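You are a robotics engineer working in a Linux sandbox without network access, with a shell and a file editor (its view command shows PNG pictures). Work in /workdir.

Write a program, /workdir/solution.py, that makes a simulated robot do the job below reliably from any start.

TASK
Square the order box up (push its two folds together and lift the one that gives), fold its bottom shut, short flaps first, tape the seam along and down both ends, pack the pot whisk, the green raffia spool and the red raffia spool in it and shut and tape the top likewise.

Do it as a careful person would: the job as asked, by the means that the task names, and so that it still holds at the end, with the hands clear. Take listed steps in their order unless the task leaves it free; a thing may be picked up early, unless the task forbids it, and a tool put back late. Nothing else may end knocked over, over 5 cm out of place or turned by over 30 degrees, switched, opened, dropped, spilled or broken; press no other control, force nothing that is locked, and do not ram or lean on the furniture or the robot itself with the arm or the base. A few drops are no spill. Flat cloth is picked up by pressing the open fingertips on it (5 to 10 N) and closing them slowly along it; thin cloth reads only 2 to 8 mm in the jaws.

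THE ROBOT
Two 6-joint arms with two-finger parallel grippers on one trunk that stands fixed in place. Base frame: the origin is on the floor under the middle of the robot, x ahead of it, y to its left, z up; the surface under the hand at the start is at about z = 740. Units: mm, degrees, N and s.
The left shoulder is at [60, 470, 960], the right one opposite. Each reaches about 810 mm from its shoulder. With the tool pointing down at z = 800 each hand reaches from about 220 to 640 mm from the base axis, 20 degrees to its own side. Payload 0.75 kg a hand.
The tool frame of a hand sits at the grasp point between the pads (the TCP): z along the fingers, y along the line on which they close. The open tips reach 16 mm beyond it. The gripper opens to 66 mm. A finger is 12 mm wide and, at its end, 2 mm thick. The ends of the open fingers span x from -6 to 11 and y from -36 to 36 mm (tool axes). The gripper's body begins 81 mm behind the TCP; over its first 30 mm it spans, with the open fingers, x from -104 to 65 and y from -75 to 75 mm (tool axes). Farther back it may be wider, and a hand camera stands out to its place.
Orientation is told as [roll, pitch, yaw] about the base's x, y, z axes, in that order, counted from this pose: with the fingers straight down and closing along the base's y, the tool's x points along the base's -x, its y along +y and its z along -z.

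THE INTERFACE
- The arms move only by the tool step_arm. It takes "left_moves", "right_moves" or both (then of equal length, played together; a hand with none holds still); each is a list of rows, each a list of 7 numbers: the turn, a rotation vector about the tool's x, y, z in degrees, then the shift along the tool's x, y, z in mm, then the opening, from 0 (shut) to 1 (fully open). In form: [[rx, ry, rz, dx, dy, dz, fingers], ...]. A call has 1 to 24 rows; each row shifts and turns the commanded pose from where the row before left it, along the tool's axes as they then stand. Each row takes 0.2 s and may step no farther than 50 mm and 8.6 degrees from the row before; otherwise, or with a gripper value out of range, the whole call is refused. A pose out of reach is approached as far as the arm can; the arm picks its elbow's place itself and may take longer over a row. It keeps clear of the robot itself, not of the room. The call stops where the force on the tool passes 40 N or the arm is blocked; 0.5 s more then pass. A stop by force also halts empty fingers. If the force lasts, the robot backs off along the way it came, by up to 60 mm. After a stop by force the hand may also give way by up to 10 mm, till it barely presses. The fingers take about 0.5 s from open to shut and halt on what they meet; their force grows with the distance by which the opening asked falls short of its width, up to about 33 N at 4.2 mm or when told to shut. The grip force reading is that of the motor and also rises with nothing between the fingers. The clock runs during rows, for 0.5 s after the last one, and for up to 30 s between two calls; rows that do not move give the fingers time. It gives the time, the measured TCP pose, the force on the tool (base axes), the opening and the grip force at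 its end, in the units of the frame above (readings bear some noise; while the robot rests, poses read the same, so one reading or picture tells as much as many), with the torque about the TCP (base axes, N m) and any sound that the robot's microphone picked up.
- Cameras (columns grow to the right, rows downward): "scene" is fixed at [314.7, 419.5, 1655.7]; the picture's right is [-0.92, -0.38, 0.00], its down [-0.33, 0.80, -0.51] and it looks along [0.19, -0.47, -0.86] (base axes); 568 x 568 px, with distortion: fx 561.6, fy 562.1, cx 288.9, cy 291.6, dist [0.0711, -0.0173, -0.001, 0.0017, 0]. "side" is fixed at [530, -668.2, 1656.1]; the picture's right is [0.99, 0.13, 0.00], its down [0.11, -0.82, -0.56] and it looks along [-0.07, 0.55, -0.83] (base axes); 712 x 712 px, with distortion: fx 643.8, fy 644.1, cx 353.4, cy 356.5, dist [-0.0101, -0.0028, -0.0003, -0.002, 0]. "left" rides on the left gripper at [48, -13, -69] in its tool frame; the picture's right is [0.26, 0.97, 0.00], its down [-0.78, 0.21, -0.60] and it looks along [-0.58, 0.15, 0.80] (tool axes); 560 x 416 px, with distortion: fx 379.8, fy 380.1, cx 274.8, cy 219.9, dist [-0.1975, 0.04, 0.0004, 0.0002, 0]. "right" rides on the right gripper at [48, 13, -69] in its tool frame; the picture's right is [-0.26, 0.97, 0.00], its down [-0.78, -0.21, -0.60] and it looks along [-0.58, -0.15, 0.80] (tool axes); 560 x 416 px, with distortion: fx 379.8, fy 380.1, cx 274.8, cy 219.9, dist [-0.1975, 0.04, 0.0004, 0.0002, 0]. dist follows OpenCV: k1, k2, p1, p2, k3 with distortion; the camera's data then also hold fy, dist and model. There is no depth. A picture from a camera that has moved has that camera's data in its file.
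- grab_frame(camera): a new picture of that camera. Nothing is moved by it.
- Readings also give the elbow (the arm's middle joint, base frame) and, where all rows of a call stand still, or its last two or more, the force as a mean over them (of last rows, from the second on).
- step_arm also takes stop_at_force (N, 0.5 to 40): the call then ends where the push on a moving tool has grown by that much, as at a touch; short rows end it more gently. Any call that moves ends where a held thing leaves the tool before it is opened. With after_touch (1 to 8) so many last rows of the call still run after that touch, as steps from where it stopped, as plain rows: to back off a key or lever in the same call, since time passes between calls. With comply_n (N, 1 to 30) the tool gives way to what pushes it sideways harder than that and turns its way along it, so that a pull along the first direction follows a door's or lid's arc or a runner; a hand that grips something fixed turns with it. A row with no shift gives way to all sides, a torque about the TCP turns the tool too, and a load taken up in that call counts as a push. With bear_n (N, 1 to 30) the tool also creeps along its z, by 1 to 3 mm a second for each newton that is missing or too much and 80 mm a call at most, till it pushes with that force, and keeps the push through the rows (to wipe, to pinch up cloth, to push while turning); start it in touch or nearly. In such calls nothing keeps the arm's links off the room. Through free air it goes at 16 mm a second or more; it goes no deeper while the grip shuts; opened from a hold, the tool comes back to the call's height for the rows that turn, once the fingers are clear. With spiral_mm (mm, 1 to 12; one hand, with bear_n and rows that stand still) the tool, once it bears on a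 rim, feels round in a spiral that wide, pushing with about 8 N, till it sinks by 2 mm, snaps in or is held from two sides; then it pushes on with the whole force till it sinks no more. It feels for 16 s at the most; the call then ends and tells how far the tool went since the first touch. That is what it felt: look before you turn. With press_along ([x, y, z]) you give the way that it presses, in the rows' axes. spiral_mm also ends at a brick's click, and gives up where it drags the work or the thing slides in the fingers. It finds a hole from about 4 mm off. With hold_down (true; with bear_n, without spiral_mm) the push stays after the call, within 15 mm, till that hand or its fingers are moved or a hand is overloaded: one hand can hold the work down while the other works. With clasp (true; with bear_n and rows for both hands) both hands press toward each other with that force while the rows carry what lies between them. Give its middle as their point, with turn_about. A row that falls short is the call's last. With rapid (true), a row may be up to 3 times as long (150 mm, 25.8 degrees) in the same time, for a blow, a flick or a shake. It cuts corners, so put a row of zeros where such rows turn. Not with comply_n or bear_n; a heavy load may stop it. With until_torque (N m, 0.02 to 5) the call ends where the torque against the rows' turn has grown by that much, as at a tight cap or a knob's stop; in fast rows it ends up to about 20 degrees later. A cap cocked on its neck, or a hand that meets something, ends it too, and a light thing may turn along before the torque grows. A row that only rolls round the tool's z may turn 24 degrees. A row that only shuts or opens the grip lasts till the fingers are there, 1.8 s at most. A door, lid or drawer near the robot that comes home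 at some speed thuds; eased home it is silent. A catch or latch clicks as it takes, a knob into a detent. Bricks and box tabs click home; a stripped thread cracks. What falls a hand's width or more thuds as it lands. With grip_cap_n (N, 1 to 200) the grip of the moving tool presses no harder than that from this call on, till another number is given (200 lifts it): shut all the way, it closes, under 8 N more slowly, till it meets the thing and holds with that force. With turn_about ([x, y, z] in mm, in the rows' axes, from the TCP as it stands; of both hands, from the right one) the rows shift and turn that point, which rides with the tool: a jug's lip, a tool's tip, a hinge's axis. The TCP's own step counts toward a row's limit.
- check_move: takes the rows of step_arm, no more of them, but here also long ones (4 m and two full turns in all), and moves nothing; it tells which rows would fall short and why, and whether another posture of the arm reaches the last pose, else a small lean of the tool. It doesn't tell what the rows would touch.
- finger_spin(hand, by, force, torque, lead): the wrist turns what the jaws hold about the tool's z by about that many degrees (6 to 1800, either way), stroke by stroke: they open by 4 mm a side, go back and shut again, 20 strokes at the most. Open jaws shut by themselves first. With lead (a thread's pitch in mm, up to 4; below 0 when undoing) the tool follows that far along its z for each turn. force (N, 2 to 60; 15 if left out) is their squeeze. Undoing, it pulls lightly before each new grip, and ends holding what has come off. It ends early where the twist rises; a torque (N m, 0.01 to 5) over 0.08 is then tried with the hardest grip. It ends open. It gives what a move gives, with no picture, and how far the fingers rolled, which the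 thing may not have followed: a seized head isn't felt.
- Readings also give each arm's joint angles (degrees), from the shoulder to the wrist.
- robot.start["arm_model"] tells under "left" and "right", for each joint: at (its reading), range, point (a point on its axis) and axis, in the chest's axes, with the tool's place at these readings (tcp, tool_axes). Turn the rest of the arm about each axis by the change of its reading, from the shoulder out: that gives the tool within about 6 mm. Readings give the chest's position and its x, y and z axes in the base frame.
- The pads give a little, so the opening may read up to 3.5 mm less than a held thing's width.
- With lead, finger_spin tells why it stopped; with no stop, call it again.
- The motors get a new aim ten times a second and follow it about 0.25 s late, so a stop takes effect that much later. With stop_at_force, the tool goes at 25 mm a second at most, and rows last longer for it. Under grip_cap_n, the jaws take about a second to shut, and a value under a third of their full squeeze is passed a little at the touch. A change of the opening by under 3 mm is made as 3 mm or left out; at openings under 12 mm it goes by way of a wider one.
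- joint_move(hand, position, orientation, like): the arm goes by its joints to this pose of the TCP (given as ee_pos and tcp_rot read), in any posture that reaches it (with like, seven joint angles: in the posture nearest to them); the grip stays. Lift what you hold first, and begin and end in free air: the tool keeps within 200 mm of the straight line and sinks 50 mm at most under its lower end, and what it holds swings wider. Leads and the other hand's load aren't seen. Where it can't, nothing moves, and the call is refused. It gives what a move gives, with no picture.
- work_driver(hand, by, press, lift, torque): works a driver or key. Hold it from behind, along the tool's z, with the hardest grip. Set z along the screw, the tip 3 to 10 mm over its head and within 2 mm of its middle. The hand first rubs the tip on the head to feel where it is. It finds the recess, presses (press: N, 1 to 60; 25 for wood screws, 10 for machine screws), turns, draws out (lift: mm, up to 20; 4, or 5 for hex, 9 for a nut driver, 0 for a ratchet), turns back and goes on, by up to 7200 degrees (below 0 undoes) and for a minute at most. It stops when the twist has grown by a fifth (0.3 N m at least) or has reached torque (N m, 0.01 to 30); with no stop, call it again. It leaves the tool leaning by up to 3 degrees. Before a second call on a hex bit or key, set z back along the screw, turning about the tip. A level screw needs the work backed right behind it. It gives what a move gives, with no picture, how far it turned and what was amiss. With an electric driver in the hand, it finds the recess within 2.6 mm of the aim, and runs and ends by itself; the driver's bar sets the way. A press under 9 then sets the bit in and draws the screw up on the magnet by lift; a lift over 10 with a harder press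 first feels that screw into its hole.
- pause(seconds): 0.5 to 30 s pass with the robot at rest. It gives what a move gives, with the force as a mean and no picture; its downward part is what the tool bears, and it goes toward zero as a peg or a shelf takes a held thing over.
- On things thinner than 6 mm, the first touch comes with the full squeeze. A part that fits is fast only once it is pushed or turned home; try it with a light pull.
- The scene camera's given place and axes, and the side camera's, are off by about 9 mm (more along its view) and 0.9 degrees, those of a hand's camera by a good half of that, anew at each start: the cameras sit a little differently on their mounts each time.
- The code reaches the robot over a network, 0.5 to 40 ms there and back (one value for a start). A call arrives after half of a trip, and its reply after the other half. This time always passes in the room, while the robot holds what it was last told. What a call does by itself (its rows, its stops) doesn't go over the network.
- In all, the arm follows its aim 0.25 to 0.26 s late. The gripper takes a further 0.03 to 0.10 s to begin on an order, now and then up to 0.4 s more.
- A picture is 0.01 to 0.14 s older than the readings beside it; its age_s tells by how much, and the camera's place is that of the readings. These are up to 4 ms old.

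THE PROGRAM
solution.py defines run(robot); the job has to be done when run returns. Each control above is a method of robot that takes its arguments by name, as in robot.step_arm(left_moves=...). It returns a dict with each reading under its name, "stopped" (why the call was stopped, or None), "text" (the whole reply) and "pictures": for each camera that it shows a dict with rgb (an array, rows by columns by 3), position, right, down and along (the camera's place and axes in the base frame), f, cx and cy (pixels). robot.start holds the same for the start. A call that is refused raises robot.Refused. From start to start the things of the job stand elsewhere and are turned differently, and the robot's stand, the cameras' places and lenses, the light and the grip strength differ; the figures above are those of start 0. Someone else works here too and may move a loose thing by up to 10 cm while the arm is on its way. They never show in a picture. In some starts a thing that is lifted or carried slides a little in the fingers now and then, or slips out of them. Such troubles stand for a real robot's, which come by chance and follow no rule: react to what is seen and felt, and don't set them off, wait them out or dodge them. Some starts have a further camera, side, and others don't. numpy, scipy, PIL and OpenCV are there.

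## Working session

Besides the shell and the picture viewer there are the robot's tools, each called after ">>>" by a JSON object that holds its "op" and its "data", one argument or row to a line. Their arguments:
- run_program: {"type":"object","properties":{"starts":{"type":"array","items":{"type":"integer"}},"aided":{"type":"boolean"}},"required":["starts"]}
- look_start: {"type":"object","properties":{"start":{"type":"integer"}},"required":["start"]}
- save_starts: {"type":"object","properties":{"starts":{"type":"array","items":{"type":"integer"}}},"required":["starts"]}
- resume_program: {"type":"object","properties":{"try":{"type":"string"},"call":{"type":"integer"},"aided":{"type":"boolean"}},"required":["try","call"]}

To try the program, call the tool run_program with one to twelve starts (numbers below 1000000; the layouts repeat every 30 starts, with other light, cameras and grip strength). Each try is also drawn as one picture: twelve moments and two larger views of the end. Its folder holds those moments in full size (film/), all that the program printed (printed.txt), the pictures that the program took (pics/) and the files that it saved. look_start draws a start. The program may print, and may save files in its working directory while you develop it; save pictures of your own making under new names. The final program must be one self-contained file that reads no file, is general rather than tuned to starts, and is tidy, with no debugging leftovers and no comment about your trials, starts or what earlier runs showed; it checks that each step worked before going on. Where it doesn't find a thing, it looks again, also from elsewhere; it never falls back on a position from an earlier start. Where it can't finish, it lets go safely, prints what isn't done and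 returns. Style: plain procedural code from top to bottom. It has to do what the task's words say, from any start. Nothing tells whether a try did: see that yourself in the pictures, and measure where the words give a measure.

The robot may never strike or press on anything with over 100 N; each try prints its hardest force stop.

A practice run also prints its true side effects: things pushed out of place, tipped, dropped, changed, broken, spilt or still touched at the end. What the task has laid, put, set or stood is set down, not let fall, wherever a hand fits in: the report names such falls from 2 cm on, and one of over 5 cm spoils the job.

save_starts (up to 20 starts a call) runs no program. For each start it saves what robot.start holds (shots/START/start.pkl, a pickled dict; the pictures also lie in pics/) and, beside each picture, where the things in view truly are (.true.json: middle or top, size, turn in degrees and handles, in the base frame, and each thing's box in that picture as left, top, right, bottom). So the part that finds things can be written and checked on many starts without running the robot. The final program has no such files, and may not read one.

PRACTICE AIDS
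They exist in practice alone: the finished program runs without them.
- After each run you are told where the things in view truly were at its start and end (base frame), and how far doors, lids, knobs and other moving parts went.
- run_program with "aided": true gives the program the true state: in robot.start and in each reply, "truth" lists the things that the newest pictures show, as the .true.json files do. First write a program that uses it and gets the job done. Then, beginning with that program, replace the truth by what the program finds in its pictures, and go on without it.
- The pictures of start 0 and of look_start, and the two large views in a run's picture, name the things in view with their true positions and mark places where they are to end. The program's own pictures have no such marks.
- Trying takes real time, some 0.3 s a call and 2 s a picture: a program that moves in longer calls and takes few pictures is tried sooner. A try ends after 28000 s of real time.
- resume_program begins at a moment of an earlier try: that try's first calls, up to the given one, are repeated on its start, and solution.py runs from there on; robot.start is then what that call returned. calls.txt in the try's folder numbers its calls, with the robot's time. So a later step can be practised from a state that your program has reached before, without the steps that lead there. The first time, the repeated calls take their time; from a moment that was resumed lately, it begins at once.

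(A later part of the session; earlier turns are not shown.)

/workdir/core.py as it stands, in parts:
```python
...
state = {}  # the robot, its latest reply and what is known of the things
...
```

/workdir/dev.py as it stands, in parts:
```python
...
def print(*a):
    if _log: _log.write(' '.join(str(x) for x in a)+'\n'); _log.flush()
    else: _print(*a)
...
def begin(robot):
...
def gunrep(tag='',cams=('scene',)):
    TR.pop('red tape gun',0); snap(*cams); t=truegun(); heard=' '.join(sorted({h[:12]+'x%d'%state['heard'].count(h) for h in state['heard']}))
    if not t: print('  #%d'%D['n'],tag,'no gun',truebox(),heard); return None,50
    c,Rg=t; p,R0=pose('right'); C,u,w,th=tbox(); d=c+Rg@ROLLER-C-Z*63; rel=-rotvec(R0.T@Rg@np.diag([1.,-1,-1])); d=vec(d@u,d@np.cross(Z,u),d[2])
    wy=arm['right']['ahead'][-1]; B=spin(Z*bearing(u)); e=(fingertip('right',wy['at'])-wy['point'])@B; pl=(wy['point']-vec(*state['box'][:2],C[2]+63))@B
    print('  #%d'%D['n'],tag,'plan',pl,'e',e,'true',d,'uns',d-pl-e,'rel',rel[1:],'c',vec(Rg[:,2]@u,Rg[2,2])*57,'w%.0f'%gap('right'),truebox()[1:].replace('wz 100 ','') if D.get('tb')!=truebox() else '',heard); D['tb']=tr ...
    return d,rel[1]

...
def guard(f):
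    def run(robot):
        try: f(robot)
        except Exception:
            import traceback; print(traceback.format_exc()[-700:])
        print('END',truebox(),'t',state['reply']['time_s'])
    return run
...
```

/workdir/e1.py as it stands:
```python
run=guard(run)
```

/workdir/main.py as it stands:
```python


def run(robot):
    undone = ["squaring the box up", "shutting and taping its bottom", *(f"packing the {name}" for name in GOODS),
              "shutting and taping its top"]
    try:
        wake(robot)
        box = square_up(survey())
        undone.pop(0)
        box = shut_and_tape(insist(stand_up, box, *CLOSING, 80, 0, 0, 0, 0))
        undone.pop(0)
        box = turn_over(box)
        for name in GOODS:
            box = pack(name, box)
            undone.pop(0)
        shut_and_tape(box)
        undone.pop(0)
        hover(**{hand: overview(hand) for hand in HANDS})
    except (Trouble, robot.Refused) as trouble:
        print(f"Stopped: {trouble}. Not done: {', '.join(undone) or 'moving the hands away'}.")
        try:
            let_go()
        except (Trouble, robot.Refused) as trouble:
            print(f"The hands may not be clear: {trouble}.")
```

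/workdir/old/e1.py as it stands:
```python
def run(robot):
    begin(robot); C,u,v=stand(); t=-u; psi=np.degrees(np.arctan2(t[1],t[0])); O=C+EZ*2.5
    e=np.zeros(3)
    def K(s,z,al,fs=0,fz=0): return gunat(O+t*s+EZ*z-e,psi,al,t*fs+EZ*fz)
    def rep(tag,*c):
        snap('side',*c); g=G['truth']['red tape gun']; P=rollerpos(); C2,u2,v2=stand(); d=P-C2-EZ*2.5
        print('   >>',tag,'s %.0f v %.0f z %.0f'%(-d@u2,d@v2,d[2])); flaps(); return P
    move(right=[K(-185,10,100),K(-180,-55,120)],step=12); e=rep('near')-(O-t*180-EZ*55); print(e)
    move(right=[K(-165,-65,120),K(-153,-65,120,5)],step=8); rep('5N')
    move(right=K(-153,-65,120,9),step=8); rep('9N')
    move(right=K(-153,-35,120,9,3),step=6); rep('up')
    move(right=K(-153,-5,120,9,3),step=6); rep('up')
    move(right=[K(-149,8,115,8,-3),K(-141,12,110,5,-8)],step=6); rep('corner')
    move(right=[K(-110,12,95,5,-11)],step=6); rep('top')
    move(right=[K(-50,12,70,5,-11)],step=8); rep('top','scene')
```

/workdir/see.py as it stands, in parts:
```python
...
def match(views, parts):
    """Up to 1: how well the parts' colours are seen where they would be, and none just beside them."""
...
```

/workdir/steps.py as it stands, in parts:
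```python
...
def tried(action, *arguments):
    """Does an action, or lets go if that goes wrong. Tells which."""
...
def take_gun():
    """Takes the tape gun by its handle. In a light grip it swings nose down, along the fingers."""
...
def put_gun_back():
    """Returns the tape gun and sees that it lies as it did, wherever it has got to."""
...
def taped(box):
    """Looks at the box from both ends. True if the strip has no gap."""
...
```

View /workdir/v/a.png

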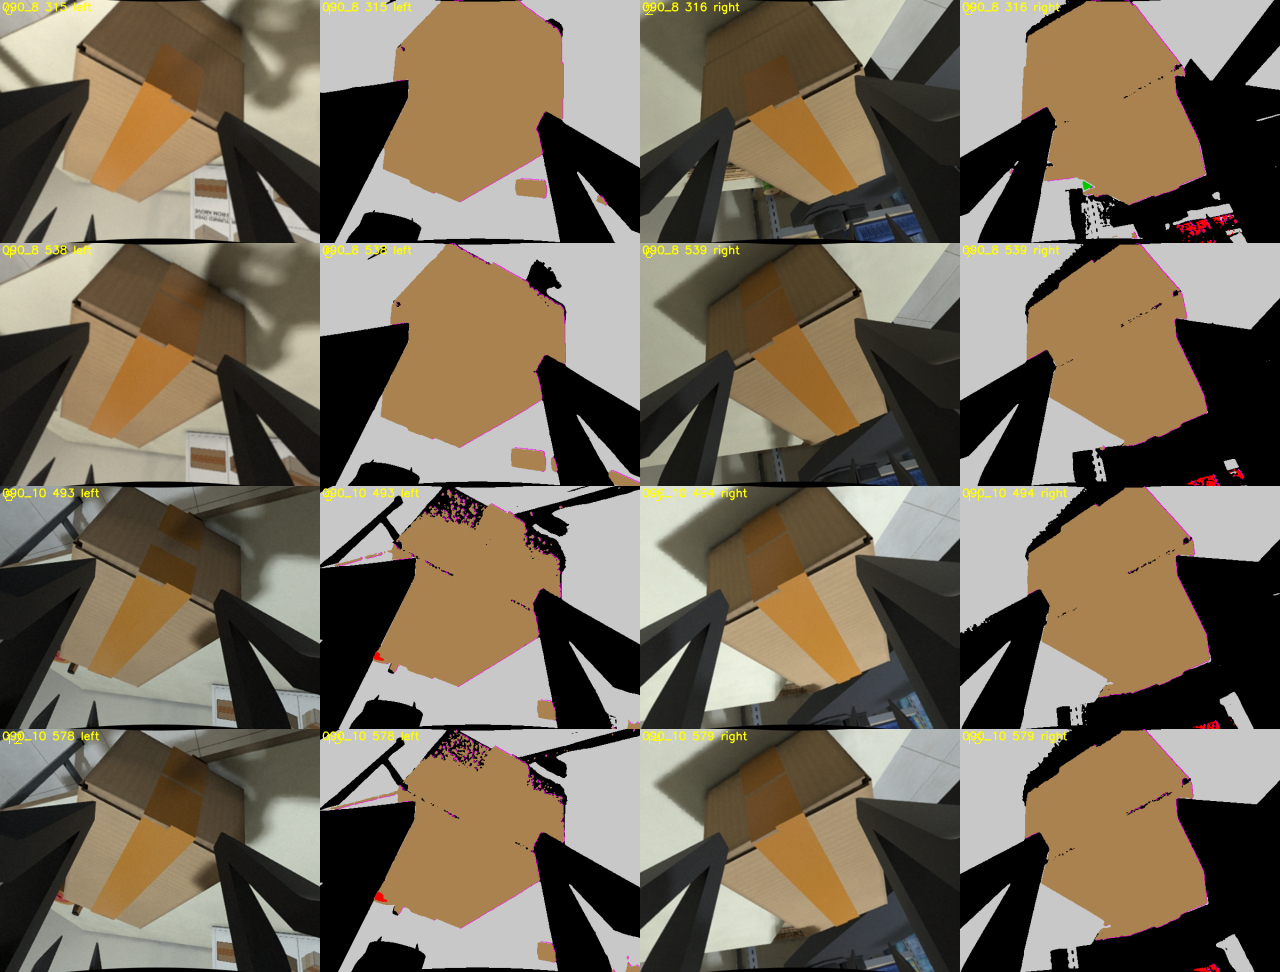

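```bash
cd /workdir; cat > S <<'E'
#!/usr/bin/env python3
# S [run]: only what is not routine
import subprocess,sys,re
t=subprocess.run(['/workdir/L','400',sys.argv[1] if len(sys.argv)>1 else '-'],capture_output=True,text=True).stdout
o=''
for l in t.split('\n'):
    l=re.sub(r' +',' ',l).strip()
    m=re.match(r'(\w+)@(\d+) #(\d+) \[([^]]*)\] ([\d.]+)(?: T\[([^]]*)\] (\S+))?',l)
    if re.match(r'\d{3}_start',l): o+='\n\n'+l+':'
    elif m:
        b=[float(x) for x in m[4].split()]; odd=float(m[5])<.7
        if m[6]:
            T=[float(x) for x in m[6].split()]; odd|=max(abs(T[0]-b[0]),abs(T[1]-b[1]))>11 or abs(float(m[7])-b[2])>3.5 or bool(re.search(r'wz -?\d\d ',l))
        o+=' %s@%s'%(m[1][:5],m[2])+('['+' '.join(m[4].split()[:3])+']' if m[1] in('spread','shut_and_tape','shove','square_up') else '')+('\n  ! '+l[:130]+'\n' if odd else '')
    elif 'reach_for' in l:
        m=re.search(r'reach_for (\w+).*? (\d\.\d\d) \[',l); e=re.search(r'err \[(\S+) (\S+)\]',l); o+=' <%s%s>'%(m[1][:3],' '+l if float(m[2])<.5 or (e and max(abs(int(e[1])),abs(int(e[2])))>9) else '')
    elif 'roller_offset' in l: o+=' r'+l.split('roller_offset ')[1].replace(' ',',')
    elif 'tape_shades' in l:
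        if float(l.split()[3])<.1: o+='\n  ! '+l+'\n'
    elif 'calibrate' in l: o+=' cal '+l.split(' min ')[1][:4]
    elif re.search(r'recognise|heard: (rip|snap)(, (rip|snap))*$',l) or not l: pass
    else: o+='\n  ! '+l.replace('the force on the tool passed its limit at','')[:150]+'\n'
print(re.sub(r'\n+  !','\n  !',o).strip())
E
chmod +x S; ./S 090_start10; ./mk see.py steps.py main.py dev.py e1.py
```

```text
090_start10: cal 0.89 <gre> <pot> make_@75 make_@84 make_@93 squar@115[422 -127 -90] stand@135 seat@156 fold_@171 shut_@190[385 -157 -50] <tap> r[-41,27] r[-28,30] shut_@248[387 -158 -49] shove@261[391 -141 -86] tip_o@272 stand@289 sprea@298[317 -65 -88] sprea@311[259 -67 -90]
  ! spread@311 #311 [259 -67 -90 94 -2 2 -42 -36] 0.76 T[262 -64 799] -90 wz -98 th 88 bot 89 90 90 90 top 0 0 -57 -21
 pack@319
  ! pack@319 #319 [258 -67 -91 94 0 -10 -34 -37] 0.74 T[262 -64 799] -90 wz -98 th 88 bot 89 90 90 90 top 0 0 -57 -21
 <pot> pack@339
  ! pack@339 #339 [267 -62 -89 95 -8 -9 -49 -24] 0.78 T[264 -64 799] -90 wz -97 th 88 bot 89 89 90 89 top 0 0 -56 -21
 <gre> pack@368
  ! pack@368 #368 [267 -71 -89 97 -17 -0 -46 -31] 0.78 T[262 -66 800] -89 wz -99 th 88 bot 89 89 90 89 top 0 0 -57 -21
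 <red> seat@402 fold_@416 shut_@434[373 -168 -48] <tap> r[-50,25] r[-27,29] shut_@490[373 -165 -47]
  ! #493 tape_shades min 0.01 med 0.51 nan 0 [47 47 49 49 52 52 53 53 51 52 52 51 48 50 49 56 56 54 54 1]
 shut_@498[371 -163 -47] shut_@518[374 -168 -48] <tap> r[-47,28] r[-25,28] shut_@575[371 -162 -47]
  ! END T[370 -162 802] yaw -46 wz -100 th 88 bot 89 89 90 90 top 90 90 90 90 t 1159.8
```

>>> {"op": "run_program", "data": {
  "starts": [12,13,14,15,16,17],
  "aided": true
}}

```text
start 12: the program ran to its end; ended at 1009 s after 538 calls; force stops 0; side effects: none; picture: runs/091_start12/film.png
truly, at the start (base frame, mm): order box middle [425.0, -135.0, 742.0], turned -90.0 degrees; pot whisk middle [443.0, 80.0, 764.0], turned -90.0 degrees; order box inside top [370.0, -135.0, 818.0], turned -90.0 degrees; green raffia spool middle [340.0, 206.0, 768.0], turned -114.0 degrees; red raffia spool middle [574.0, 199.0, 768.0], turned -153.0 degrees; order box left bottom flap middle [330.0, -72.0, 748.0], turned to 0.0 degrees (shut 90.0, open 0.0); order box left wall middle [425.0, -72.0, 748.0], turned to 2.0 degrees (shut 90.0, open 0.0); order box front bottom flap middle [326.0, -135.0, 742.0], turned to 0.0 degrees (shut 90.0, open 0.0); order box back bottom flap middle [326.0, -285.0, 751.0], turned to 0.0 degrees (shut 90.0, open 0.0); order box left top flap middle [520.0, -72.0, 748.0], turned to 0.0 degrees (shut 90.0, open 0.0); order box back wall middle [425.0, -285.0, 751.0], turned to 178.0 degrees (shut 90.0, open 0.0); order box right bottom flap middle [330.0, -348.0, 744.0], turned to -0.0 degrees (shut 90.0, open 0.0); order box front top flap middle [524.0, -135.0, 742.0], turned to 0.0 degrees (shut 90.0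, open 0.0); order box right wall middle [425.0, -348.0, 744.0], turned to 2.0 degrees (shut 90.0, open 0.0); order box back top flap middle [524.0, -285.0, 751.0], turned to 0.0 degrees (shut 90.0, open 0.0); order box right top flap middle [520.0, -348.0, 744.0], turned to -0.0 degrees (shut 90.0, open 0.0)
truly, at the end (base frame, mm): order box middle [550.0, -27.0, 803.0], turned -51.0 degrees; pot whisk middle [458.0, -115.0, 772.0], turned -142.0 degrees; order box inside top [490.0, -75.0, 748.0], turned -51.0 degrees; green raffia spool middle [491.0, -21.0, 774.0], turned -39.0 degrees; red raffia spool middle [547.0, -80.0, 772.0], turned -93.0 degrees; order box back top flap middle [409.0, -149.0, 883.0], turned to -58.4 degrees (shut 90.0, open 0.0); order box left top flap middle [430.0, 2.0, 859.0], turned to 89.9 degrees (shut 90.0, open 0.0); order box left wall middle [404.0, 31.0, 802.0], turned to 87.5 degrees (shut 90.0, open 0.0); order box front top flap middle [528.0, -45.0, 888.0], turned to 49.0 degrees (shut 90.0, open 0.0); order box back wall middle [435.0, -128.0, 802.0], turned to 92.5 degrees (shut 90.0, open 0.0); order box right top flap middle [555.0, -157.0, 861.0], turned to 88.0 degrees (shut 90.0, open 0.0); order box left bottom flap middle [430.0, 2.0, 745.0], turned to 89.7 degrees (shut 90.0, open 0.0); order box right wall middle [580.0, -186.0, 802.0], turned to 87.5 degrees (shut 90.0, open 0.0); order box back bottom flap middle [464.0, -104.0, 742.0], turned to 89.9 degrees (shut 90.0, open 0.0); order box front bottom flap middle [520.0, -51.0, 742.0], turned to 90.0 degrees (shut 90.0, open 0.0); order box right bottom flap middle [555.0, -157.0, 746.0], turned to 89.7 degrees (shut 90.0, open 0.0)
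truly, parts that move: order box left bottom flap turns from 90 (shut) to 0 (open) degrees: 0 at the start, -11.2 to 154.2 on the way, 89.7 at the end; order box left wall turns from 90 (shut) to 0 (open) degrees: 2 at the start, 2 to 135 on the way, 87.5 at the end; order box front bottom flap turns from 90 (shut) to 0 (open) degrees: 0 at the start, 0 to 90.4 on the way, 90 at the end; order box back bottom flap turns from 90 (shut) to 0 (open) degrees: 0 at the start, -13.2 to 90.4 on the way, 89.9 at the end; order box left top flap turns from 90 (shut) to 0 (open) degrees: 0 at the start, -10.9 to 151.7 on the way, 89.9 at the end; order box back wall turns from 90 (shut) to 0 (open) degrees: 178 at the start, 45 to 178 on the way, 92.5 at the end; order box right bottom flap turns from 90 (shut) to 0 (open) degrees: -0 at the start, -12 to 156.6 on the way, 89.7 at the end; order box front top flap turns from 90 (shut) to 0 (open) degrees: 0 at the start, -96.9 to 90.4 on the way, 49 at the end

start 13: the program ran to its end; ended at 839 s after 456 calls; force stops 0; side effects: none; picture: runs/091_start13/film.png
truly, at the start (base frame, mm): order box middle [465.0, -161.0, 742.0], turned -89.0 degrees; pot whisk middle [532.0, 70.0, 764.0], turned -76.0 degrees; order box inside top [410.0, -162.0, 818.0], turned -89.0 degrees; green raffia spool middle [391.0, 210.0, 768.0], turned 2.0 degrees; red raffia spool middle [322.0, 134.0, 768.0], turned 141.0 degrees; order box left bottom flap middle [369.0, -100.0, 748.0], turned to 0.0 degrees (shut 90.0, open 0.0); order box front bottom flap middle [366.0, -162.0, 742.0], turned to 0.0 degrees (shut 90.0, open 0.0); order box left wall middle [464.0, -98.0, 748.0], turned to 2.0 degrees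 (shut 90.0, open 0.0); order box back bottom flap middle [368.0, -312.0, 751.0], turned to 0.0 degrees (shut 90.0, open 0.0); order box left top flap middle [559.0, -97.0, 748.0], turned to 0.0 degrees (shut 90.0, open 0.0); order box back wall middle [467.0, -311.0, 751.0], turned to 178.0 degrees (shut 90.0, open 0.0); order box right bottom flap middle [373.0, -375.0, 744.0], turned to -0.0 degrees (shut 90.0, open 0.0); order box front top flap middle [564.0, -159.0, 742.0], turned to 0.0 degrees (shut 90.0, open 0.0); order box right wall middle [468.0, -374.0, 744.0], turned to 2.0 degrees (shut 90.0, open 0.0); order box back top flap middle [566.0, -309.0, 751.0], turned to 0.0 degrees (shut 90.0, open 0.0)
truly, at the end (base frame, mm): order box middle [500.0, -2.0, 802.0], turned -36.0 degrees; pot whisk middle [451.0, -80.0, 772.0], turned -127.0 degrees; order box inside top [455.0, -64.0, 748.0], turned -36.0 degrees; green raffia spool middle [443.0, -6.0, 773.0], turned 83.0 degrees; red raffia spool middle [502.0, -44.0, 771.0], turned -145.0 degrees; order box back top flap middle [397.0, -147.0, 893.0], turned to -39.5 degrees (shut 90.0, open 0.0); order box left top flap middle [374.0, -5.0, 859.0], turned to 90.9 degrees (shut 90.0, open 0.0); order box left wall middle [343.0, 18.0, 802.0], turned to 89.2 degrees (shut 90.0, open 0.0); order box front top flap middle [484.0, -25.0, 888.0], turned to 48.2 degrees (shut 90.0, open 0.0); order box back wall middle [411.0, -127.0, 802.0], turned to 90.8 degrees (shut 90.0, open 0.0); order box right top flap middle [537.0, -125.0, 860.0], turned to 89.0 degrees (shut 90.0, open 0.0); order box left bottom flap middle [374.0, -5.0, 745.0], turned to 89.7 degrees (shut 90.0, open 0.0); order box back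 bottom flap middle [434.0, -97.0, 742.0], turned to 90.0 degrees (shut 90.0, open 0.0); order box right wall middle [568.0, -147.0, 802.0], turned to 89.2 degrees (shut 90.0, open 0.0); order box front bottom flap middle [478.0, -33.0, 742.0], turned to 90.0 degrees (shut 90.0, open 0.0); order box right bottom flap middle [537.0, -125.0, 745.0], turned to 89.7 degrees (shut 90.0, open 0.0)
truly, parts that move: order box left bottom flap turns from 90 (shut) to 0 (open) degrees: 0 at the start, -12.2 to 154.7 on the way, 89.7 at the end; order box front bottom flap turns from 90 (shut) to 0 (open) degrees: 0 at the start, 0 to 90.6 on the way, 90 at the end; order box left wall turns from 90 (shut) to 0 (open) degrees: 2 at the start, 2 to 135 on the way, 89.2 at the end; order box back bottom flap turns from 90 (shut) to 0 (open) degrees: 0 at the start, -15.4 to 90.5 on the way, 90 at the end; order box left top flap turns from 90 (shut) to 0 (open) degrees: 0 at the start, -11.8 to 153.4 on the way, 90.9 at the end; order box back wall turns from 90 (shut) to 0 (open) degrees: 178 at the start, 45 to 178 on the way, 90.8 at the end; order box right bottom flap turns from 90 (shut) to 0 (open) degrees: -0 at the start, -12.2 to 156.7 on the way, 89.7 at the end; order box front top flap turns from 90 (shut) to 0 (open) degrees: 0 at the start, -99.1 to 90.4 on the way, 48.2 at the end

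start 14: the program ran to its end; ended at 1068 s after 559 calls; force stops 0; side effects: none; picture: runs/091_start14/film.png
truly, at the start (base frame, mm): order box middle [435.0, -99.0, 742.0], turned -72.0 degrees; pot whisk middle [460.0, 154.0, 764.0], turned 104.0 degrees; order box inside top [383.0, -116.0, 818.0], turned -72.0 degrees; green raffia spool middle [552.0, 282.0, 768.0], turned -25.0 degrees; red raffia spool middle [416.0, 258.0, 768.0], turned -125.0 degrees; order box left bottom flap middle [325.0, -69.0, 748.0], turned to 0.0 degrees (shut 90.0, open 0.0); order box front bottom flap middle [341.0, -130.0, 742.0], turned to 0.0 degrees (shut 90.0, open 0.0); order box left wall middle [415.0, -39.0, 748.0], turned to 2.0 degrees (shut 90.0, open 0.0); order box back bottom flap middle [388.0, -272.0, 751.0], turned to 0.0 degrees (shut 90.0, open 0.0); order box left top flap middle [505.0, -10.0, 748.0], turned to 0.0 degrees (shut 90.0, open 0.0); order box back wall middle [482.0, -241.0, 751.0], turned to 178.0 degrees (shut 90.0, open 0.0); order box front top flap middle [529.0, -68.0, 742.0], turned to 0.0 degrees (shut 90.0, open 0.0); order box right bottom flap middle [412.0, -331.0, 744.0], turned to -0.0 degrees (shut 90.0, open 0.0); order box right wall middle [502.0, -301.0, 744.0], turned to 2.0 degrees (shut 90.0, open 0.0); order box back top flap middle [576.0, -210.0, 751.0], turned to 0.0 degrees (shut 90.0, open 0.0); leaflet middle [753.0, 146.0, 873.0], turned -79.0 degrees
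truly, at the end (base frame, mm): order box middle [335.0, -181.0, 876.0], turned -47.0 degrees; pot whisk middle [460.0, 177.0, 765.0], turned 92.0 degrees; order box inside top [391.0, -129.0, 931.0], turned -47.0 degrees; green raffia spool middle [552.0, 282.0, 768.0], turned -25.0 degrees; red raffia spool middle [416.0, 258.0, 768.0], turned -125.0 degrees; order box front bottom flap middle [363.0, -155.0, 937.0], turned to 90.3 degrees (shut 90.0, open 0.0); order box right bottom flap middle [463.0, -204.0, 931.0], turned to 93.3 degrees (shut 90.0, open 0.0); order box left bottom flap middle [323.0, -58.0, 932.0], turned to 92.0 degrees (shut 90.0, open 0.0); order box back bottom flap middle [423.0, -107.0, 937.0], turned to 90.4 degrees (shut 90.0, open 0.0); order box left wall middle [298.0, -29.0, 876.0], turned to 87.7 degrees (shut 90.0, open 0.0); order box right wall middle [488.0, -233.0, 876.0], turned to 87.7 degrees (shut 90.0, open 0.0); order box back wall middle [451.0, -81.0, 876.0], turned to 92.3 degrees (shut 90.0, open 0.0); order box front top flap middle [335.0, -181.0, 778.0], turned to 1.0 degrees (shut 90.0, open 0.0); order box left top flap middle [298.0, -29.0, 782.0], turned to 0.0 degrees (shut 90.0, open 0.0); order box right top flap middle [488.0, -233.0, 782.0], turned to 0.0 degrees (shut 90.0, open 0.0); order box back top flap middle [451.0, -81.0, 778.0], turned to 0.3 degrees (shut 90.0, open 0.0)
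truly, parts that move: order box left bottom flap turns from 90 (shut) to 0 (open) degrees: 0 at the start, -12 to 155.2 on the way, 92 at the end; order box front bottom flap turns from 90 (shut) to 0 (open) degrees: 0 at the start, 0 to 90.5 on the way, 90.3 at the end; order box left wall turns from 90 (shut) to 0 (open) degrees: 2 at the start, 2 to 135 on the way, 87.7 at the end; order box back bottom flap turns from 90 (shut) to 0 (open) degrees: 0 at the start, -14.2 to 90.5 on the way, 90.4 at the end; order box left top flap turns from 90 (shut) to 0 (open) degrees: 0 at the start, 0 to 0 on the way, 0 at the end; order box back wall turns from 90 (shut) to 0 (open) degrees: 178 at the start, 45 to 178 on the way, 92.3 at the end; order box front top flap turns from 90 (shut) to 0 (open) degrees: 0 at the start, -2.3 to 3 on the way, 1 at the end; order box right bottom flap turns from 90 (shut) to 0 (open) degrees: -0 at the start, -11.1 to 157.1 on the way, 93.3 at the end

start 15: the program ran to its end; ended at 1049 s after 554 calls; force stops 1, the hardest at 40 N; side effects: none; picture: runs/091_start15/film.png
truly, at the start (base frame, mm): order box middle [425.0, -185.0, 742.0], turned -90.0 degrees; pot whisk middle [443.0, 30.0, 764.0], turned -90.0 degrees; order box inside top [370.0, -185.0, 818.0], turned -90.0 degrees; green raffia spool middle [457.0, 211.0, 768.0], turned 2.0 degrees; red raffia spool middle [383.0, 145.0, 768.0], turned 60.0 degrees; order box left bottom flap middle [330.0, -122.0, 748.0], turned to 0.0 degrees (shut 90.0, open 0.0); order box front bottom flap middle [326.0, -185.0, 742.0], turned to 0.0 degrees (shut 90.0, open 0.0); order box left wall middle [425.0, -122.0, 748.0], turned to 2.0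 degrees (shut 90.0, open 0.0); order box back bottom flap middle [326.0, -335.0, 751.0], turned to 0.0 degrees (shut 90.0, open 0.0); order box left top flap middle [520.0, -122.0, 748.0], turned to 0.0 degrees (shut 90.0, open 0.0); order box back wall middle [425.0, -335.0, 751.0], turned to 178.0 degrees (shut 90.0, open 0.0); order box front top flap middle [524.0, -185.0, 742.0], turned to 0.0 degrees (shut 90.0, open 0.0); order box right bottom flap middle [330.0, -398.0, 744.0], turned to -0.0 degrees (shut 90.0, open 0.0); order box back top flap middle [524.0, -335.0, 751.0], turned to 0.0 degrees (shut 90.0, open 0.0); order box right wall middle [425.0, -398.0, 744.0], turned to 2.0 degrees (shut 90.0, open 0.0); order box right top flap middle [520.0, -398.0, 744.0], turned to -0.0 degrees (shut 90.0, open 0.0)
truly, at the end (base frame, mm): order box middle [323.0, -185.0, 876.0], turned -48.0 degrees; pot whisk middle [454.0, 173.0, 765.0], turned -90.0 degrees; order box inside top [380.0, -134.0, 931.0], turned -48.0 degrees; green raffia spool middle [459.0, 255.0, 768.0], turned 1.0 degrees; red raffia spool middle [366.0, 252.0, 768.0], turned 61.0 degrees; order box back bottom flap middle [412.0, -112.0, 937.0], turned to 90.4 degrees (shut 90.0, open 0.0); order box left bottom flap middle [313.0, -61.0, 932.0], turned to 92.6 degrees (shut 90.0, open 0.0); order box front bottom flap middle [351.0, -160.0, 937.0], turned to 90.3 degrees (shut 90.0, open 0.0); order box right bottom flap middle [450.0, -211.0, 931.0], turned to 93.9 degrees (shut 90.0, open 0.0); order box back wall middle [441.0, -87.0, 876.0], turned to 92.1 degrees (shut 90.0, open 0.0); order box left wall middle [289.0, -32.0, 876.0], turned to 87.9 degrees (shut 90.0, open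 0.0); order box right wall middle [475.0, -240.0, 876.0], turned to 87.9 degrees (shut 90.0, open 0.0); order box back top flap middle [441.0, -87.0, 778.0], turned to 0.5 degrees (shut 90.0, open 0.0); red tape gun middle [477.0, -600.0, 769.0], turned 15.0 degrees; order box left top flap middle [289.0, -32.0, 782.0], turned to 0.0 degrees (shut 90.0, open 0.0); order box front top flap middle [324.0, -185.0, 778.0], turned to 1.4 degrees (shut 90.0, open 0.0)
truly, parts that move: order box left bottom flap turns from 90 (shut) to 0 (open) degrees: 0 at the start, -11.4 to 155.9 on the way, 92.6 at the end; order box front bottom flap turns from 90 (shut) to 0 (open) degrees: 0 at the start, 0 to 90.6 on the way, 90.3 at the end; order box left wall turns from 90 (shut) to 0 (open) degrees: 2 at the start, 2 to 135 on the way, 87.9 at the end; order box back bottom flap turns from 90 (shut) to 0 (open) degrees: 0 at the start, -12 to 90.5 on the way, 90.4 at the end; order box left top flap turns from 90 (shut) to 0 (open) degrees: 0 at the start, 0 to 0 on the way, 0 at the end; order box back wall turns from 90 (shut) to 0 (open) degrees: 178 at the start, 45 to 178 on the way, 92.1 at the end; order box front top flap turns from 90 (shut) to 0 (open) degrees: 0 at the start, -2.9 to 6.8 on the way, 1.4 at the end; order box right bottom flap turns from 90 (shut) to 0 (open) degrees: -0 at the start, -11.3 to 158.1 on the way, 93.9 at the end

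start 16: the program ran to its end; ended at 799 s after 411 calls; force stops 1, the hardest at 40 N; side effects: none; picture: runs/091_start16/film.png
truly, at the start (base frame, mm): order box middle [437.0, -208.0, 742.0], turned -102.0 degrees; pot whisk middle [393.0, 94.0, 764.0], turned 178.0 degrees; order box inside top [384.0, -197.0, 818.0], turned -102.0 degrees; green raffia spool middle [556.0, 105.0, 768.0], turned 98.0 degrees; red raffia spool middle [320.0, 120.0, 768.0], turned -92.0 degrees; order box back wall middle [405.0, -355.0, 751.0], turned to 178.0 degrees (shut 90.0, open 0.0); order box back top flap middle [501.0, -376.0, 751.0], turned to 0.0 degrees (shut 90.0, open 0.0); order box back bottom flap middle [308.0, -333.0, 751.0], turned to 0.0 degrees (shut 90.0, open 0.0); order box front top flap middle [533.0, -229.0, 742.0], turned to 0.0 degrees (shut 90.0, open 0.0); order box left wall middle [450.0, -147.0, 748.0], turned to 2.0 degrees (shut 90.0, open 0.0); order box front bottom flap middle [340.0, -187.0, 742.0], turned to 0.0 degrees (shut 90.0, open 0.0); order box left top flap middle [543.0, -167.0, 748.0], turned to 0.0 degrees (shut 90.0, open 0.0); order box right bottom flap middle [299.0, -395.0, 744.0], turned to -0.0 degrees (shut 90.0, open 0.0); order box left bottom flap middle [358.0, -127.0, 748.0], turned to 0.0 degrees (shut 90.0, open 0.0); red tape gun middle [557.0, -617.0, 769.0], turned 5.0 degrees; leaflet middle [754.0, -37.0, 873.0], turned -84.0 degrees
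truly, at the end (base frame, mm): order box middle [428.0, -59.0, 802.0], turned -89.0 degrees; pot whisk middle [449.0, 170.0, 764.0], turned 90.0 degrees; order box inside top [351.0, -60.0, 748.0], turned -89.0 degrees; green raffia spool middle [559.0, 251.0, 768.0], turned 98.0 degrees; red raffia spool middle [330.0, 250.0, 768.0], turned -92.0 degrees; order box right top flap middle [353.0, -200.0, 897.0], turned to 0.0 degrees (shut 90.0, open 0.0); order box left top flap middle [349.0, 79.0, 897.0], turned to 0.0 degrees (shut 90.0, open 0.0); order box back top flap middle [242.0, -63.0, 883.0], turned to -57.7 degrees (shut 90.0, open 0.0); order box right wall middle [353.0, -200.0, 802.0], turned to 89.1 degrees (shut 90.0, open 0.0); order box left wall middle [349.0, 79.0, 802.0], turned to 89.1 degrees (shut 90.0, open 0.0); order box back wall middle [274.0, -63.0, 802.0], turned to 90.9 degrees (shut 90.0, open 0.0); order box front top flap middle [459.0, -58.0, 886.0], turned to -53.8 degrees (shut 90.0, open 0.0); order box right bottom flap middle [352.0, -162.0, 746.0], turned to 90.0 degrees (shut 90.0, open 0.0); order box left bottom flap middle [350.0, 41.0, 746.0], turned to 90.0 degrees (shut 90.0, open 0.0); order box back bottom flap middle [313.0, -62.0, 742.0], turned to 90.2 degrees (shut 90.0, open 0.0); order box front bottom flap middle [390.0, -59.0, 742.0], turned to 90.3 degrees (shut 90.0, open 0.0)
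truly, parts that move: order box back wall turns from 90 (shut) to 0 (open) degrees: 178 at the start, 45 to 178 on the way, 90.9 at the end; order box back top flap turns from 90 (shut) to 0 (open) degrees: 0 at the start, -98.9 to 3.9 on the way, -57.7 at the end; order box back bottom flap turns from 90 (shut) to 0 (open) degrees: 0 at the start, -13.4 to 90.5 on the way, 90.2 at the end; order box front top flap turns from 90 (shut) to 0 (open) degrees: 0 at the start, -93.2 to 5.6 on the way, -53.8 at the end; order box left wall turns from 90 (shut) to 0 (open) degrees: 2 at the start, 2 to 135 on the way, 89.1 at the end; order box front bottom flap turns from 90 (shut) to 0 (open) degrees: 0 at the start, 0 to 90.5 on the way, 90.3 at the end; order box left top flap turns from 90 (shut) to 0 (open) degrees: 0 at the start, 0 to 0 on the way, 0 at the end; order box right bottom flap turns from 90 (shut) to 0 (open) degrees: -0 at the start, -11.6 to 156.5 on the way, 90 at the end

start 17: the program ran to its end; ended at 1926 s after 989 calls; force stops 0; side effects: none; picture: runs/091_start17/film.png
truly, at the start (base frame, mm): order box middle [425.0, -85.0, 742.0], turned -90.0 degrees; pot whisk middle [477.0, 95.0, 764.0], turned -90.0 degrees; order box inside top [370.0, -85.0, 818.0], turned -90.0 degrees; green raffia spool middle [321.0, 227.0, 768.0], turned -20.0 degrees; red raffia spool middle [437.0, 285.0, 768.0], turned 179.0 degrees; order box front bottom flap middle [326.0, -85.0, 742.0], turned to 0.0 degrees (shut 90.0, open 0.0); order box left bottom flap middle [330.0, -22.0, 748.0], turned to 0.0 degrees (shut 90.0, open 0.0); order box back bottom flap middle [326.0, -235.0, 751.0], turned to 0.0 degrees (shut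 90.0, open 0.0); order box left wall middle [425.0, -22.0, 748.0], turned to 2.0 degrees (shut 90.0, open 0.0); order box back wall middle [425.0, -235.0, 751.0], turned to 178.0 degrees (shut 90.0, open 0.0); order box right bottom flap middle [330.0, -298.0, 744.0], turned to -0.0 degrees (shut 90.0, open 0.0); order box front top flap middle [524.0, -85.0, 742.0], turned to 0.0 degrees (shut 90.0, open 0.0); order box right wall middle [425.0, -298.0, 744.0], turned to 2.0 degrees (shut 90.0, open 0.0); order box left top flap middle [520.0, -22.0, 748.0], turned to 0.0 degrees (shut 90.0, open 0.0); order box back top flap middle [524.0, -235.0, 751.0], turned to 0.0 degrees (shut 90.0, open 0.0); order box right top flap middle [520.0, -298.0, 744.0], turned to -0.0 degrees (shut 90.0, open 0.0)
truly, at the end (base frame, mm): order box middle [450.0, -97.0, 802.0], turned -49.0 degrees; pot whisk middle [378.0, -165.0, 772.0], turned -138.0 degrees; order box inside top [393.0, -148.0, 748.0], turned -49.0 degrees; green raffia spool middle [389.0, -90.0, 774.0], turned 56.0 degrees; red raffia spool middle [437.0, -145.0, 771.0], turned -113.0 degrees; order box back top flap middle [366.0, -176.0, 863.0], turned to 89.5 degrees (shut 90.0, open 0.0); order box left top flap middle [328.0, -73.0, 859.0], turned to 90.0 degrees (shut 90.0, open 0.0); order box back wall middle [337.0, -201.0, 802.0], turned to 91.4 degrees (shut 90.0, open 0.0); order box right top flap middle [460.0, -226.0, 859.0], turned to 90.0 degrees (shut 90.0, open 0.0); order box front top flap middle [422.0, -122.0, 863.0], turned to 90.3 degrees (shut 90.0, open 0.0); order box left wall middle [302.0, -45.0, 802.0], turned to 88.6 degrees (shut 90.0, open 0.0); order box right wall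 middle [486.0, -254.0, 802.0], turned to 88.6 degrees (shut 90.0, open 0.0); order box back bottom flap middle [366.0, -176.0, 742.0], turned to 90.0 degrees (shut 90.0, open 0.0); order box left bottom flap middle [328.0, -73.0, 745.0], turned to 89.7 degrees (shut 90.0, open 0.0); order box front bottom flap middle [422.0, -122.0, 742.0], turned to 90.0 degrees (shut 90.0, open 0.0); red tape gun middle [468.0, -504.0, 769.0], turned 20.0 degrees
truly, parts that move: order box front bottom flap turns from 90 (shut) to 0 (open) degrees: 0 at the start, 0 to 90.4 on the way, 90 at the end; order box left bottom flap turns from 90 (shut) to 0 (open) degrees: 0 at the start, -11.3 to 153.8 on the way, 89.7 at the end; order box back bottom flap turns from 90 (shut) to 0 (open) degrees: 0 at the start, -12.6 to 90.4 on the way, 90 at the end; order box left wall turns from 90 (shut) to 0 (open) degrees: 2 at the start, 2 to 135 on the way, 88.6 at the end; order box back wall turns from 90 (shut) to 0 (open) degrees: 178 at the start, 45 to 178 on the way, 91.4 at the end; order box right bottom flap turns from 90 (shut) to 0 (open) degrees: -0 at the start, -11.8 to 157.2 on the way, 89.7 at the end; order box front top flap turns from 90 (shut) to 0 (open) degrees: 0 at the start, -98.1 to 90.3 on the way, 90.3 at the end; order box right wall turns from 90 (shut) to 0 (open) degrees: 2 at the start, 2 to 135 on the way, 88.6 at the end
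```

```bash
cd /workdir; ./S 091
```

```text
091_start12: cal 0.90 <gre> <red> <pot> make_@91 make_@100 squar@121[426 -117 -91] stand@137 seat@155 fold_@172 shut_@193[383 -150 -48] <tap> r[-66,31] r[-25,28] shut_@251[387 -150 -46]
  ! #254 tape_shades min -0.00 med 0.47 nan 0 [-0 -0 0 22 52 52 52 52 50 50 51 48 48 47 48 41 36 30 26 23]
  ! #255 tape_shades min -0.02 med -0.00 nan 0 [-1 -1 -1 0 -1 -1 -2 -1 -1 -1 -2 31 49 52 50 16 20 23 24 22]
 shut_@259[387 -149 -47] shut_@279[384 -149 -48] <tap> r[-56,29] r[-26,28] shut_@339[387 -147 -46] shove@352[395 -141 -86] tip_o@364 stand@380
  ! CLOSE 15 row 9/13 [351 -56 1224] spread:1289
 sprea@389[375 -70 -88]
  ! CLOSE 21 row 9/12 [372 -61 1222] spread:1289
 sprea@398[370 -69 -88] pack@402 <pot> pack@425 <gre> pack@446 <red> seat@477 fold_@490
  ! fold_longs: the hands do not rest on level flaps
 shut_@512[407 -150 -44]
  ! fold_longs: the hands do not rest on level flaps
 shut_@536[490 -75 -52]
  ! Stopped: the seam can't be taped. Not done: shutting and taping its top.
  ! END T[492 -78 803] yaw -51 wz -100 th 88 bot 89 89 90 89 top 89 88 49 -58 t 1009.3


091_start13: cal 0.89 <gre> <red> <pot> make_@87 make_@96 make_@105 squar@128[429 -130 -93] stand@140 seat@152 fold_@163 shut_@184[383 -150 -48] <tap> r[-47,27] r[-25,28] shut_@243[386 -148 -47] shove@256[398 -144 -87] tip_o@268 stand@280 sprea@289[359 -66 -89] sprea@297[347 -66 -90] pack@302 <pot #310 reach_for pot w 0.42 [453 175 179] err [5 -1]> pack@324 <gre> pack@345 <red> seat@372 fold_@384
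  ! fold_longs: the hands do not rest on level flaps
 shut_@408[397 -148 -41]
  ! fold_longs: the hands do not rest on level flaps
 shut_@429[429 -110 -42]
  ! fold_longs: the hands do not rest on level flaps
 shut_@453[458 -66 -37]
  ! Stopped: the seam can't be taped. Not done: shutting and taping its top.
  ! END T[456 -65 802] yaw -36 wz -100 th 89 bot 89 89 90 90 top 90 89 48 -39 t 839.0


091_start14: cal 0.90 <pot> make_@53 make_@62 squar@86[426 -127 -92] stand@98 seat@109 fold_@121 shut_@142[384 -142 -49] <tap> r[-51,29] r[-24,28] shut_@203[386 -142 -49]
  ! #206 tape_shades min -0.00 med 0.49 nan 0 [47 49 50 52 52 52 52 51 51 50 50 49 49 49 49 -0 28 24 20 17]
 shut_@211[386 -142 -49] shut_@231[385 -141 -48] <tap> r[-42,28] r[-25,30] shut_@291[386 -140 -49]
  ! #294 tape_shades min 0.00 med 0.50 nan 0 [47 50 51 52 53 53 54 53 52 52 51 50 50 49 49 0 29 24 21 17]
 shut_@299[386 -141 -49] shut_@319[386 -140 -48] <tap> r[-39,26] r[-25,31] shut_@379[387 -139 -49]
  ! #382 tape_shades min 0.00 med 0.50 nan 0 [48 50 52 54 54 54 54 53 52 53 51 50 50 49 49 0 26 21 18 14]
 shut_@387[387 -139 -49] shut_@406[385 -139 -49] <tap> r[-22,22] shut_@461[387 -137 -48]
  ! #464 tape_shades min 0.01 med 0.51 nan 0 [49 51 52 53 55 54 54 54 53 53 52 51 50 50 48 1 26 22 18 15]
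 shut_@469[386 -136 -48] shut_@488[384 -137 -49] <tap> r[-32,25] r[-26,30] shut_@549[386 -134 -48]
  ! #552 tape_shades min 0.00 med 0.51 nan 0 [49 51 52 53 54 54 54 54 54 53 53 51 50 49 49 0 28 22 19 15]
 shut_@557[386 -134 -48]
  ! Stopped: the seam can't be taped. Not done: shutting and taping its bottom, packing the pot whisk, packing the green raffia spool, packing the red raf
  ! END T[393 -131 876] yaw -47 wz 100 th 88 bot 92 93 90 90 top 0 0 1 0 t 1068.2


091_start15: cal 0.89 <gre> <red> <pot> make_@87
  ! #91 slide:841 stopped in row 3 (right hand):  40 N ;
 make_@97 make_@106 squar@129[427 -138 -93] stand@142 seat@154 fold_@165 shut_@186[382 -141 -52]
  ! shut_and_tape@186 #186 [382 -141 -52 88 90 90 90 90] 0.85 T[380 -142 876] -48 th 88 bot 94 94 90 90 top 0 0 6 0
 <tap> r[-65,27] r[-24,30] shut_@246[386 -140 -49]
  ! #249 tape_shades min -0.01 med -0.00 nan 0 [-0 -0 0 -0 -0 -0 -0 -1 0 -0 0 -1 -0 -0 -0 -1 -0 -1 -0 1]
  ! #250 tape_shades min -0.01 med -0.00 nan 0 [-0 -0 -1 -1 -1 -1 -1 -1 -1 -1 -1 30 52 52 52 17 18 21 24 28]
 shut_@254[386 -140 -49] shut_@275[384 -140 -51] <tap> r[-67,29] r[-26,28] shut_@335[385 -139 -49]
  ! #339 tape_shades min -0.01 med 0.51 nan 0 [62 61 61 60 60 60 58 57 47 -0 -1 26 52 51 51 18 19 21 27 29]
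 shut_@343[385 -140 -49] shut_@364[383 -140 -50] <tap> r[-23,24]
  ! take_gun: the tape gun is not to be found
  ! take_gun: the tape gun is not to be found
  ! take_gun: the tape gun is not to be found
  ! take_gun: the tape gun is not to be found
  ! Stopped: the tape gun is not back in its place. Not done: shutting and taping its bottom, packing the pot whisk, packing the green raffia spool, packi
  ! END T[382 -136 876] yaw -48 wz 100 th 88 bot 92 93 90 90 top 0 0 1 0 t 1049.1


091_start16: cal 0.90 <red> <gre> <pot> make_@82
  ! #86 slide:841 stopped in row 3 (right hand):  40 N ;
 make_@92 make_@101 make_@110 squar@131[423 -132 -94] stand@148 seat@160 fold_@171 shut_@192[385 -151 -46] <tap #201 reach_for tape 0.81 [570 -611 7] err [13 6]> r[-35,31] r[-26,30] shut_@250[388 -148 -47]
  ! #253 tape_shades min -0.00 med 0.00 nan 0 [43 45 47 28 0 -0 -0 0 -0 -0 0 0 -0 -0 -0 1 33 38 34 33]
 shut_@258[388 -148 -47] shut_@277[385 -150 -46] <tap #286 reach_for tape 0.80 [567 -603 8] err [12 7]> r[-31,31] r[-27,29] shut_@334[387 -148 -46] shove@347[399 -141 -87] tip_o@361 stand@372 sprea@382[367 -64 -90] sprea@391[361 -59 -89] sprea@400[360 -58 -89] sprea@409[360 -59 -90]
  ! Stopped: spread has not worked. Not done: packing the pot whisk, packing the green raffia spool, packing the red raffia spool, shutting and taping its
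  ! END T[351 -62 802] yaw -89 wz -100 th 89 bot 90 90 90 90 top 0 0 -53 -57 t 798.9


091_start17: cal 0.90 <gre> <pot> make_@70 make_@79 squar@102[426 -110 -91] stand@120 seat@135 fold_@148 shut_@168[386 -150 -47] <tap #177 reach_for tape 0.74 [459 -491 13] err [10 10]> r[-48,26] r[-25,28] shut_@226[385 -149 -47]
  ! #229 tape_shades min 0.04 med 0.47 nan 0 [41 44 46 47 47 48 50 47 47 48 48 46 48 48 47 40 35 30 16 4]
 shut_@234[386 -149 -47] shut_@253[385 -150 -48] <tap #264 reach_for tape 0.76 [459 -492 16] err [9 11]> r[-62,28] r[-28,28]
  ! tape: the roller does not run as it should
 shut_@301[386 -152 -47] shut_@305[386 -150 -47] shut_@325[384 -153 -47] <tap #334 reach_for tape 0.74 [466 -493 18] err [10 9]> r[-50,26] r[-26,29] shut_@384[387 -151 -47] shove@398[394 -142 -86] tip_o@409 stand@421 sprea@430[329 -67 -84] sprea@439[273 -68 -80] pack@447 <pot> pack@472 <gre> pack@498 <red> seat@533 fold_@547 shut_@568[395 -151 -48] <tap #578 reach_for tape 0.77 [471 -487 21] err [9 12]> r[-59,27] r[-24,28] shut_@629[394 -149 -47]
  ! #632 tape_shades min -0.01 med -0.00 nan 0 [-0 -0 -1 -1 -0 -0 -0 -1 -1 -1 -0 -1 -1 -1 -0 1 1 2 3 4]
  ! #633 tape_shades min -0.01 med -0.00 nan 0 [-1 -1 -1 -0 -1 -1 0 0 -0 0 -1 0 -1 -0 24 22 21 21 24 24]
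 shut_@637[394 -149 -47] shut_@657[395 -149 -48] <tap #666 reach_for tape 0.76 [463 -489 20] err [9 10]> r[-63,28] r[-23,28] shut_@714[395 -147 -47]
  ! #717 tape_shades min -0.02 med -0.00 nan 0 [1 -0 -1 -1 -0 -0 -1 -1 -1 -0 -0 -0 -1 -0 0 -2 -1 1 1 3]
  ! #718 tape_shades min -0.02 med -0.00 nan 0 [-1 -0 -1 -1 -1 -1 -1 0 0 -0 -0 -1 -1 -2 26 25 24 23 25 27]
 shut_@722[395 -147 -47] shut_@741[395 -148 -48] <tap #752 reach_for tape 0.77 [471 -492 22] err [9 10]> r[-71,30] r[-25,26] shut_@803[394 -146 -48]
  ! #806 tape_shades min -0.02 med -0.00 nan 0 [-1 -0 -0 -0 -0 -1 -1 -1 -1 -2 -1 -0 -1 -1 0 38 33 29 25 3]
  ! #807 tape_shades min -0.01 med 0.24 nan 0 [-1 -1 0 -0 0 -1 -0 -1 -0 30 54 50 50 51 49 22 26 26 30 25]
 shut_@811[394 -146 -47] shut_@832[395 -146 -48] <tap #842 reach_for tape 0.76 [478 -496 23] err [10 10]> r[-71,27] r[-27,29] shut_@890[394 -144 -48]
  ! #893 tape_shades min 0.02 med 0.47 nan 0 [39 43 43 47 47 49 49 48 49 46 48 48 48 47 47 36 32 31 26 2]
 shut_@898[395 -144 -48] shut_@918[396 -146 -49] <tap #927 reach_for tape 0.77 [482 -493 20] err [9 10]> r[-54,30] r[-25,27] shut_@979[394 -143 -48]
  ! #982 tape_shades min 0.03 med 0.45 nan 0 [39 40 42 43 45 47 48 49 45 47 47 47 47 47 48 34 32 27 24 3]
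 shut_@987[394 -143 -48]
  ! Stopped: the seam can't be taped. Not done: shutting and taping its top.
  ! END T[393 -149 802] yaw -49 wz -100 th 89 bot 89 89 90 90 top 90 90 90 89 t 1925.5
```

```bash
cd /workdir; cat > e1.py <<'E'
def go(r):
    begin(r); box=state['box']; print(box); TRACE['touch']=gunrep; TRACE['tape']=gunrep
    take_gun(); gunrep('taken'); print(state['hold'])
    tried(tape,box); print(state['hold']); TRACE.clear(); put_gun_back(); taped(box)
run=guard(go)
E
./mk see.py steps.py main.py dev.py e1.py
```

```text
(no output)
```

>>> {"op": "resume_program", "data": {
  "try": "091_start15",
  "call": 186,
  "aided": true
}}

```text
start 15: the program ran to its end; ended at 442 s after 81 calls; force stops 1, the hardest at 40 N; side effects: none; picture: runs/092_start15/film.png
truly, at the start (base frame, mm): order box middle [425.0, -185.0, 742.0], turned -90.0 degrees; pot whisk middle [443.0, 30.0, 764.0], turned -90.0 degrees; order box inside top [370.0, -185.0, 818.0], turned -90.0 degrees; green raffia spool middle [457.0, 211.0, 768.0], turned 2.0 degrees; red raffia spool middle [383.0, 145.0, 768.0], turned 60.0 degrees; order box left bottom flap middle [330.0, -122.0, 748.0], turned to 0.0 degrees (shut 90.0, open 0.0); order box front bottom flap middle [326.0, -185.0, 742.0], turned to 0.0 degrees (shut 90.0, open 0.0); order box left wall middle [425.0, -122.0, 748.0], turned to 2.0 degrees (shut 90.0, open 0.0); order box back bottom flap middle [326.0, -335.0, 751.0], turned to 0.0 degrees (shut 90.0, open 0.0); order box left top flap middle [520.0, -122.0, 748.0], turned to 0.0 degrees (shut 90.0, open 0.0); order box back wall middle [425.0, -335.0, 751.0], turned to 178.0 degrees (shut 90.0, open 0.0); order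 box front top flap middle [524.0, -185.0, 742.0], turned to 0.0 degrees (shut 90.0, open 0.0); order box right bottom flap middle [330.0, -398.0, 744.0], turned to -0.0 degrees (shut 90.0, open 0.0); order box back top flap middle [524.0, -335.0, 751.0], turned to 0.0 degrees (shut 90.0, open 0.0); order box right wall middle [425.0, -398.0, 744.0], turned to 2.0 degrees (shut 90.0, open 0.0); order box right top flap middle [520.0, -398.0, 744.0], turned to -0.0 degrees (shut 90.0, open 0.0)
truly, at the end (base frame, mm): order box middle [323.0, -187.0, 876.0], turned -48.0 degrees; pot whisk middle [454.0, 173.0, 765.0], turned -90.0 degrees; order box inside top [381.0, -136.0, 931.0], turned -48.0 degrees; green raffia spool middle [459.0, 255.0, 768.0], turned 1.0 degrees; red raffia spool middle [366.0, 252.0, 768.0], turned 61.0 degrees; order box left bottom flap middle [314.0, -62.0, 931.0], turned to 92.8 degrees (shut 90.0, open 0.0); order box right bottom flap middle [450.0, -212.0, 931.0], turned to 94.0 degrees (shut 90.0, open 0.0); order box left wall middle [290.0, -33.0, 876.0], turned to 88.3 degrees (shut 90.0, open 0.0); order box right wall middle [475.0, -241.0, 876.0], turned to 88.3 degrees (shut 90.0, open 0.0); order box front bottom flap middle [352.0, -161.0, 937.0], turned to 90.4 degrees (shut 90.0, open 0.0); order box back bottom flap middle [412.0, -113.0, 937.0], turned to 90.4 degrees (shut 90.0, open 0.0); order box left top flap middle [290.0, -33.0, 782.0], turned to 0.0 degrees (shut 90.0, open 0.0); order box right top flap middle [475.0, -241.0, 782.0], turned to 0.1 degrees (shut 90.0, open 0.0); order box back wall middle [441.0, -88.0, 876.0], turned to 91.7 degrees (shut 90.0, open 0.0); order box front top flap middle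 [324.0, -186.0, 778.0], turned to 1.2 degrees (shut 90.0, open 0.0); order box back top flap middle [440.0, -89.0, 778.0], turned to 2.1 degrees (shut 90.0, open 0.0)
truly, parts that move: order box left bottom flap turns from 90 (shut) to 0 (open) degrees: 0 at the start, -11.4 to 155.9 on the way, 92.8 at the end; order box front bottom flap turns from 90 (shut) to 0 (open) degrees: 0 at the start, 0 to 90.6 on the way, 90.4 at the end; order box left wall turns from 90 (shut) to 0 (open) degrees: 2 at the start, 2 to 135 on the way, 88.3 at the end; order box back bottom flap turns from 90 (shut) to 0 (open) degrees: 0 at the start, -12 to 90.5 on the way, 90.4 at the end; order box left top flap turns from 90 (shut) to 0 (open) degrees: 0 at the start, 0 to 0 on the way, 0 at the end; order box back wall turns from 90 (shut) to 0 (open) degrees: 178 at the start, 45 to 178 on the way, 91.7 at the end; order box front top flap turns from 90 (shut) to 0 (open) degrees: 0 at the start, 0 to 6.8 on the way, 1.2 at the end; order box right bottom flap turns from 90 (shut) to 0 (open) degrees: -0 at the start, -11.3 to 158.1 on the way, 94 at the end
```

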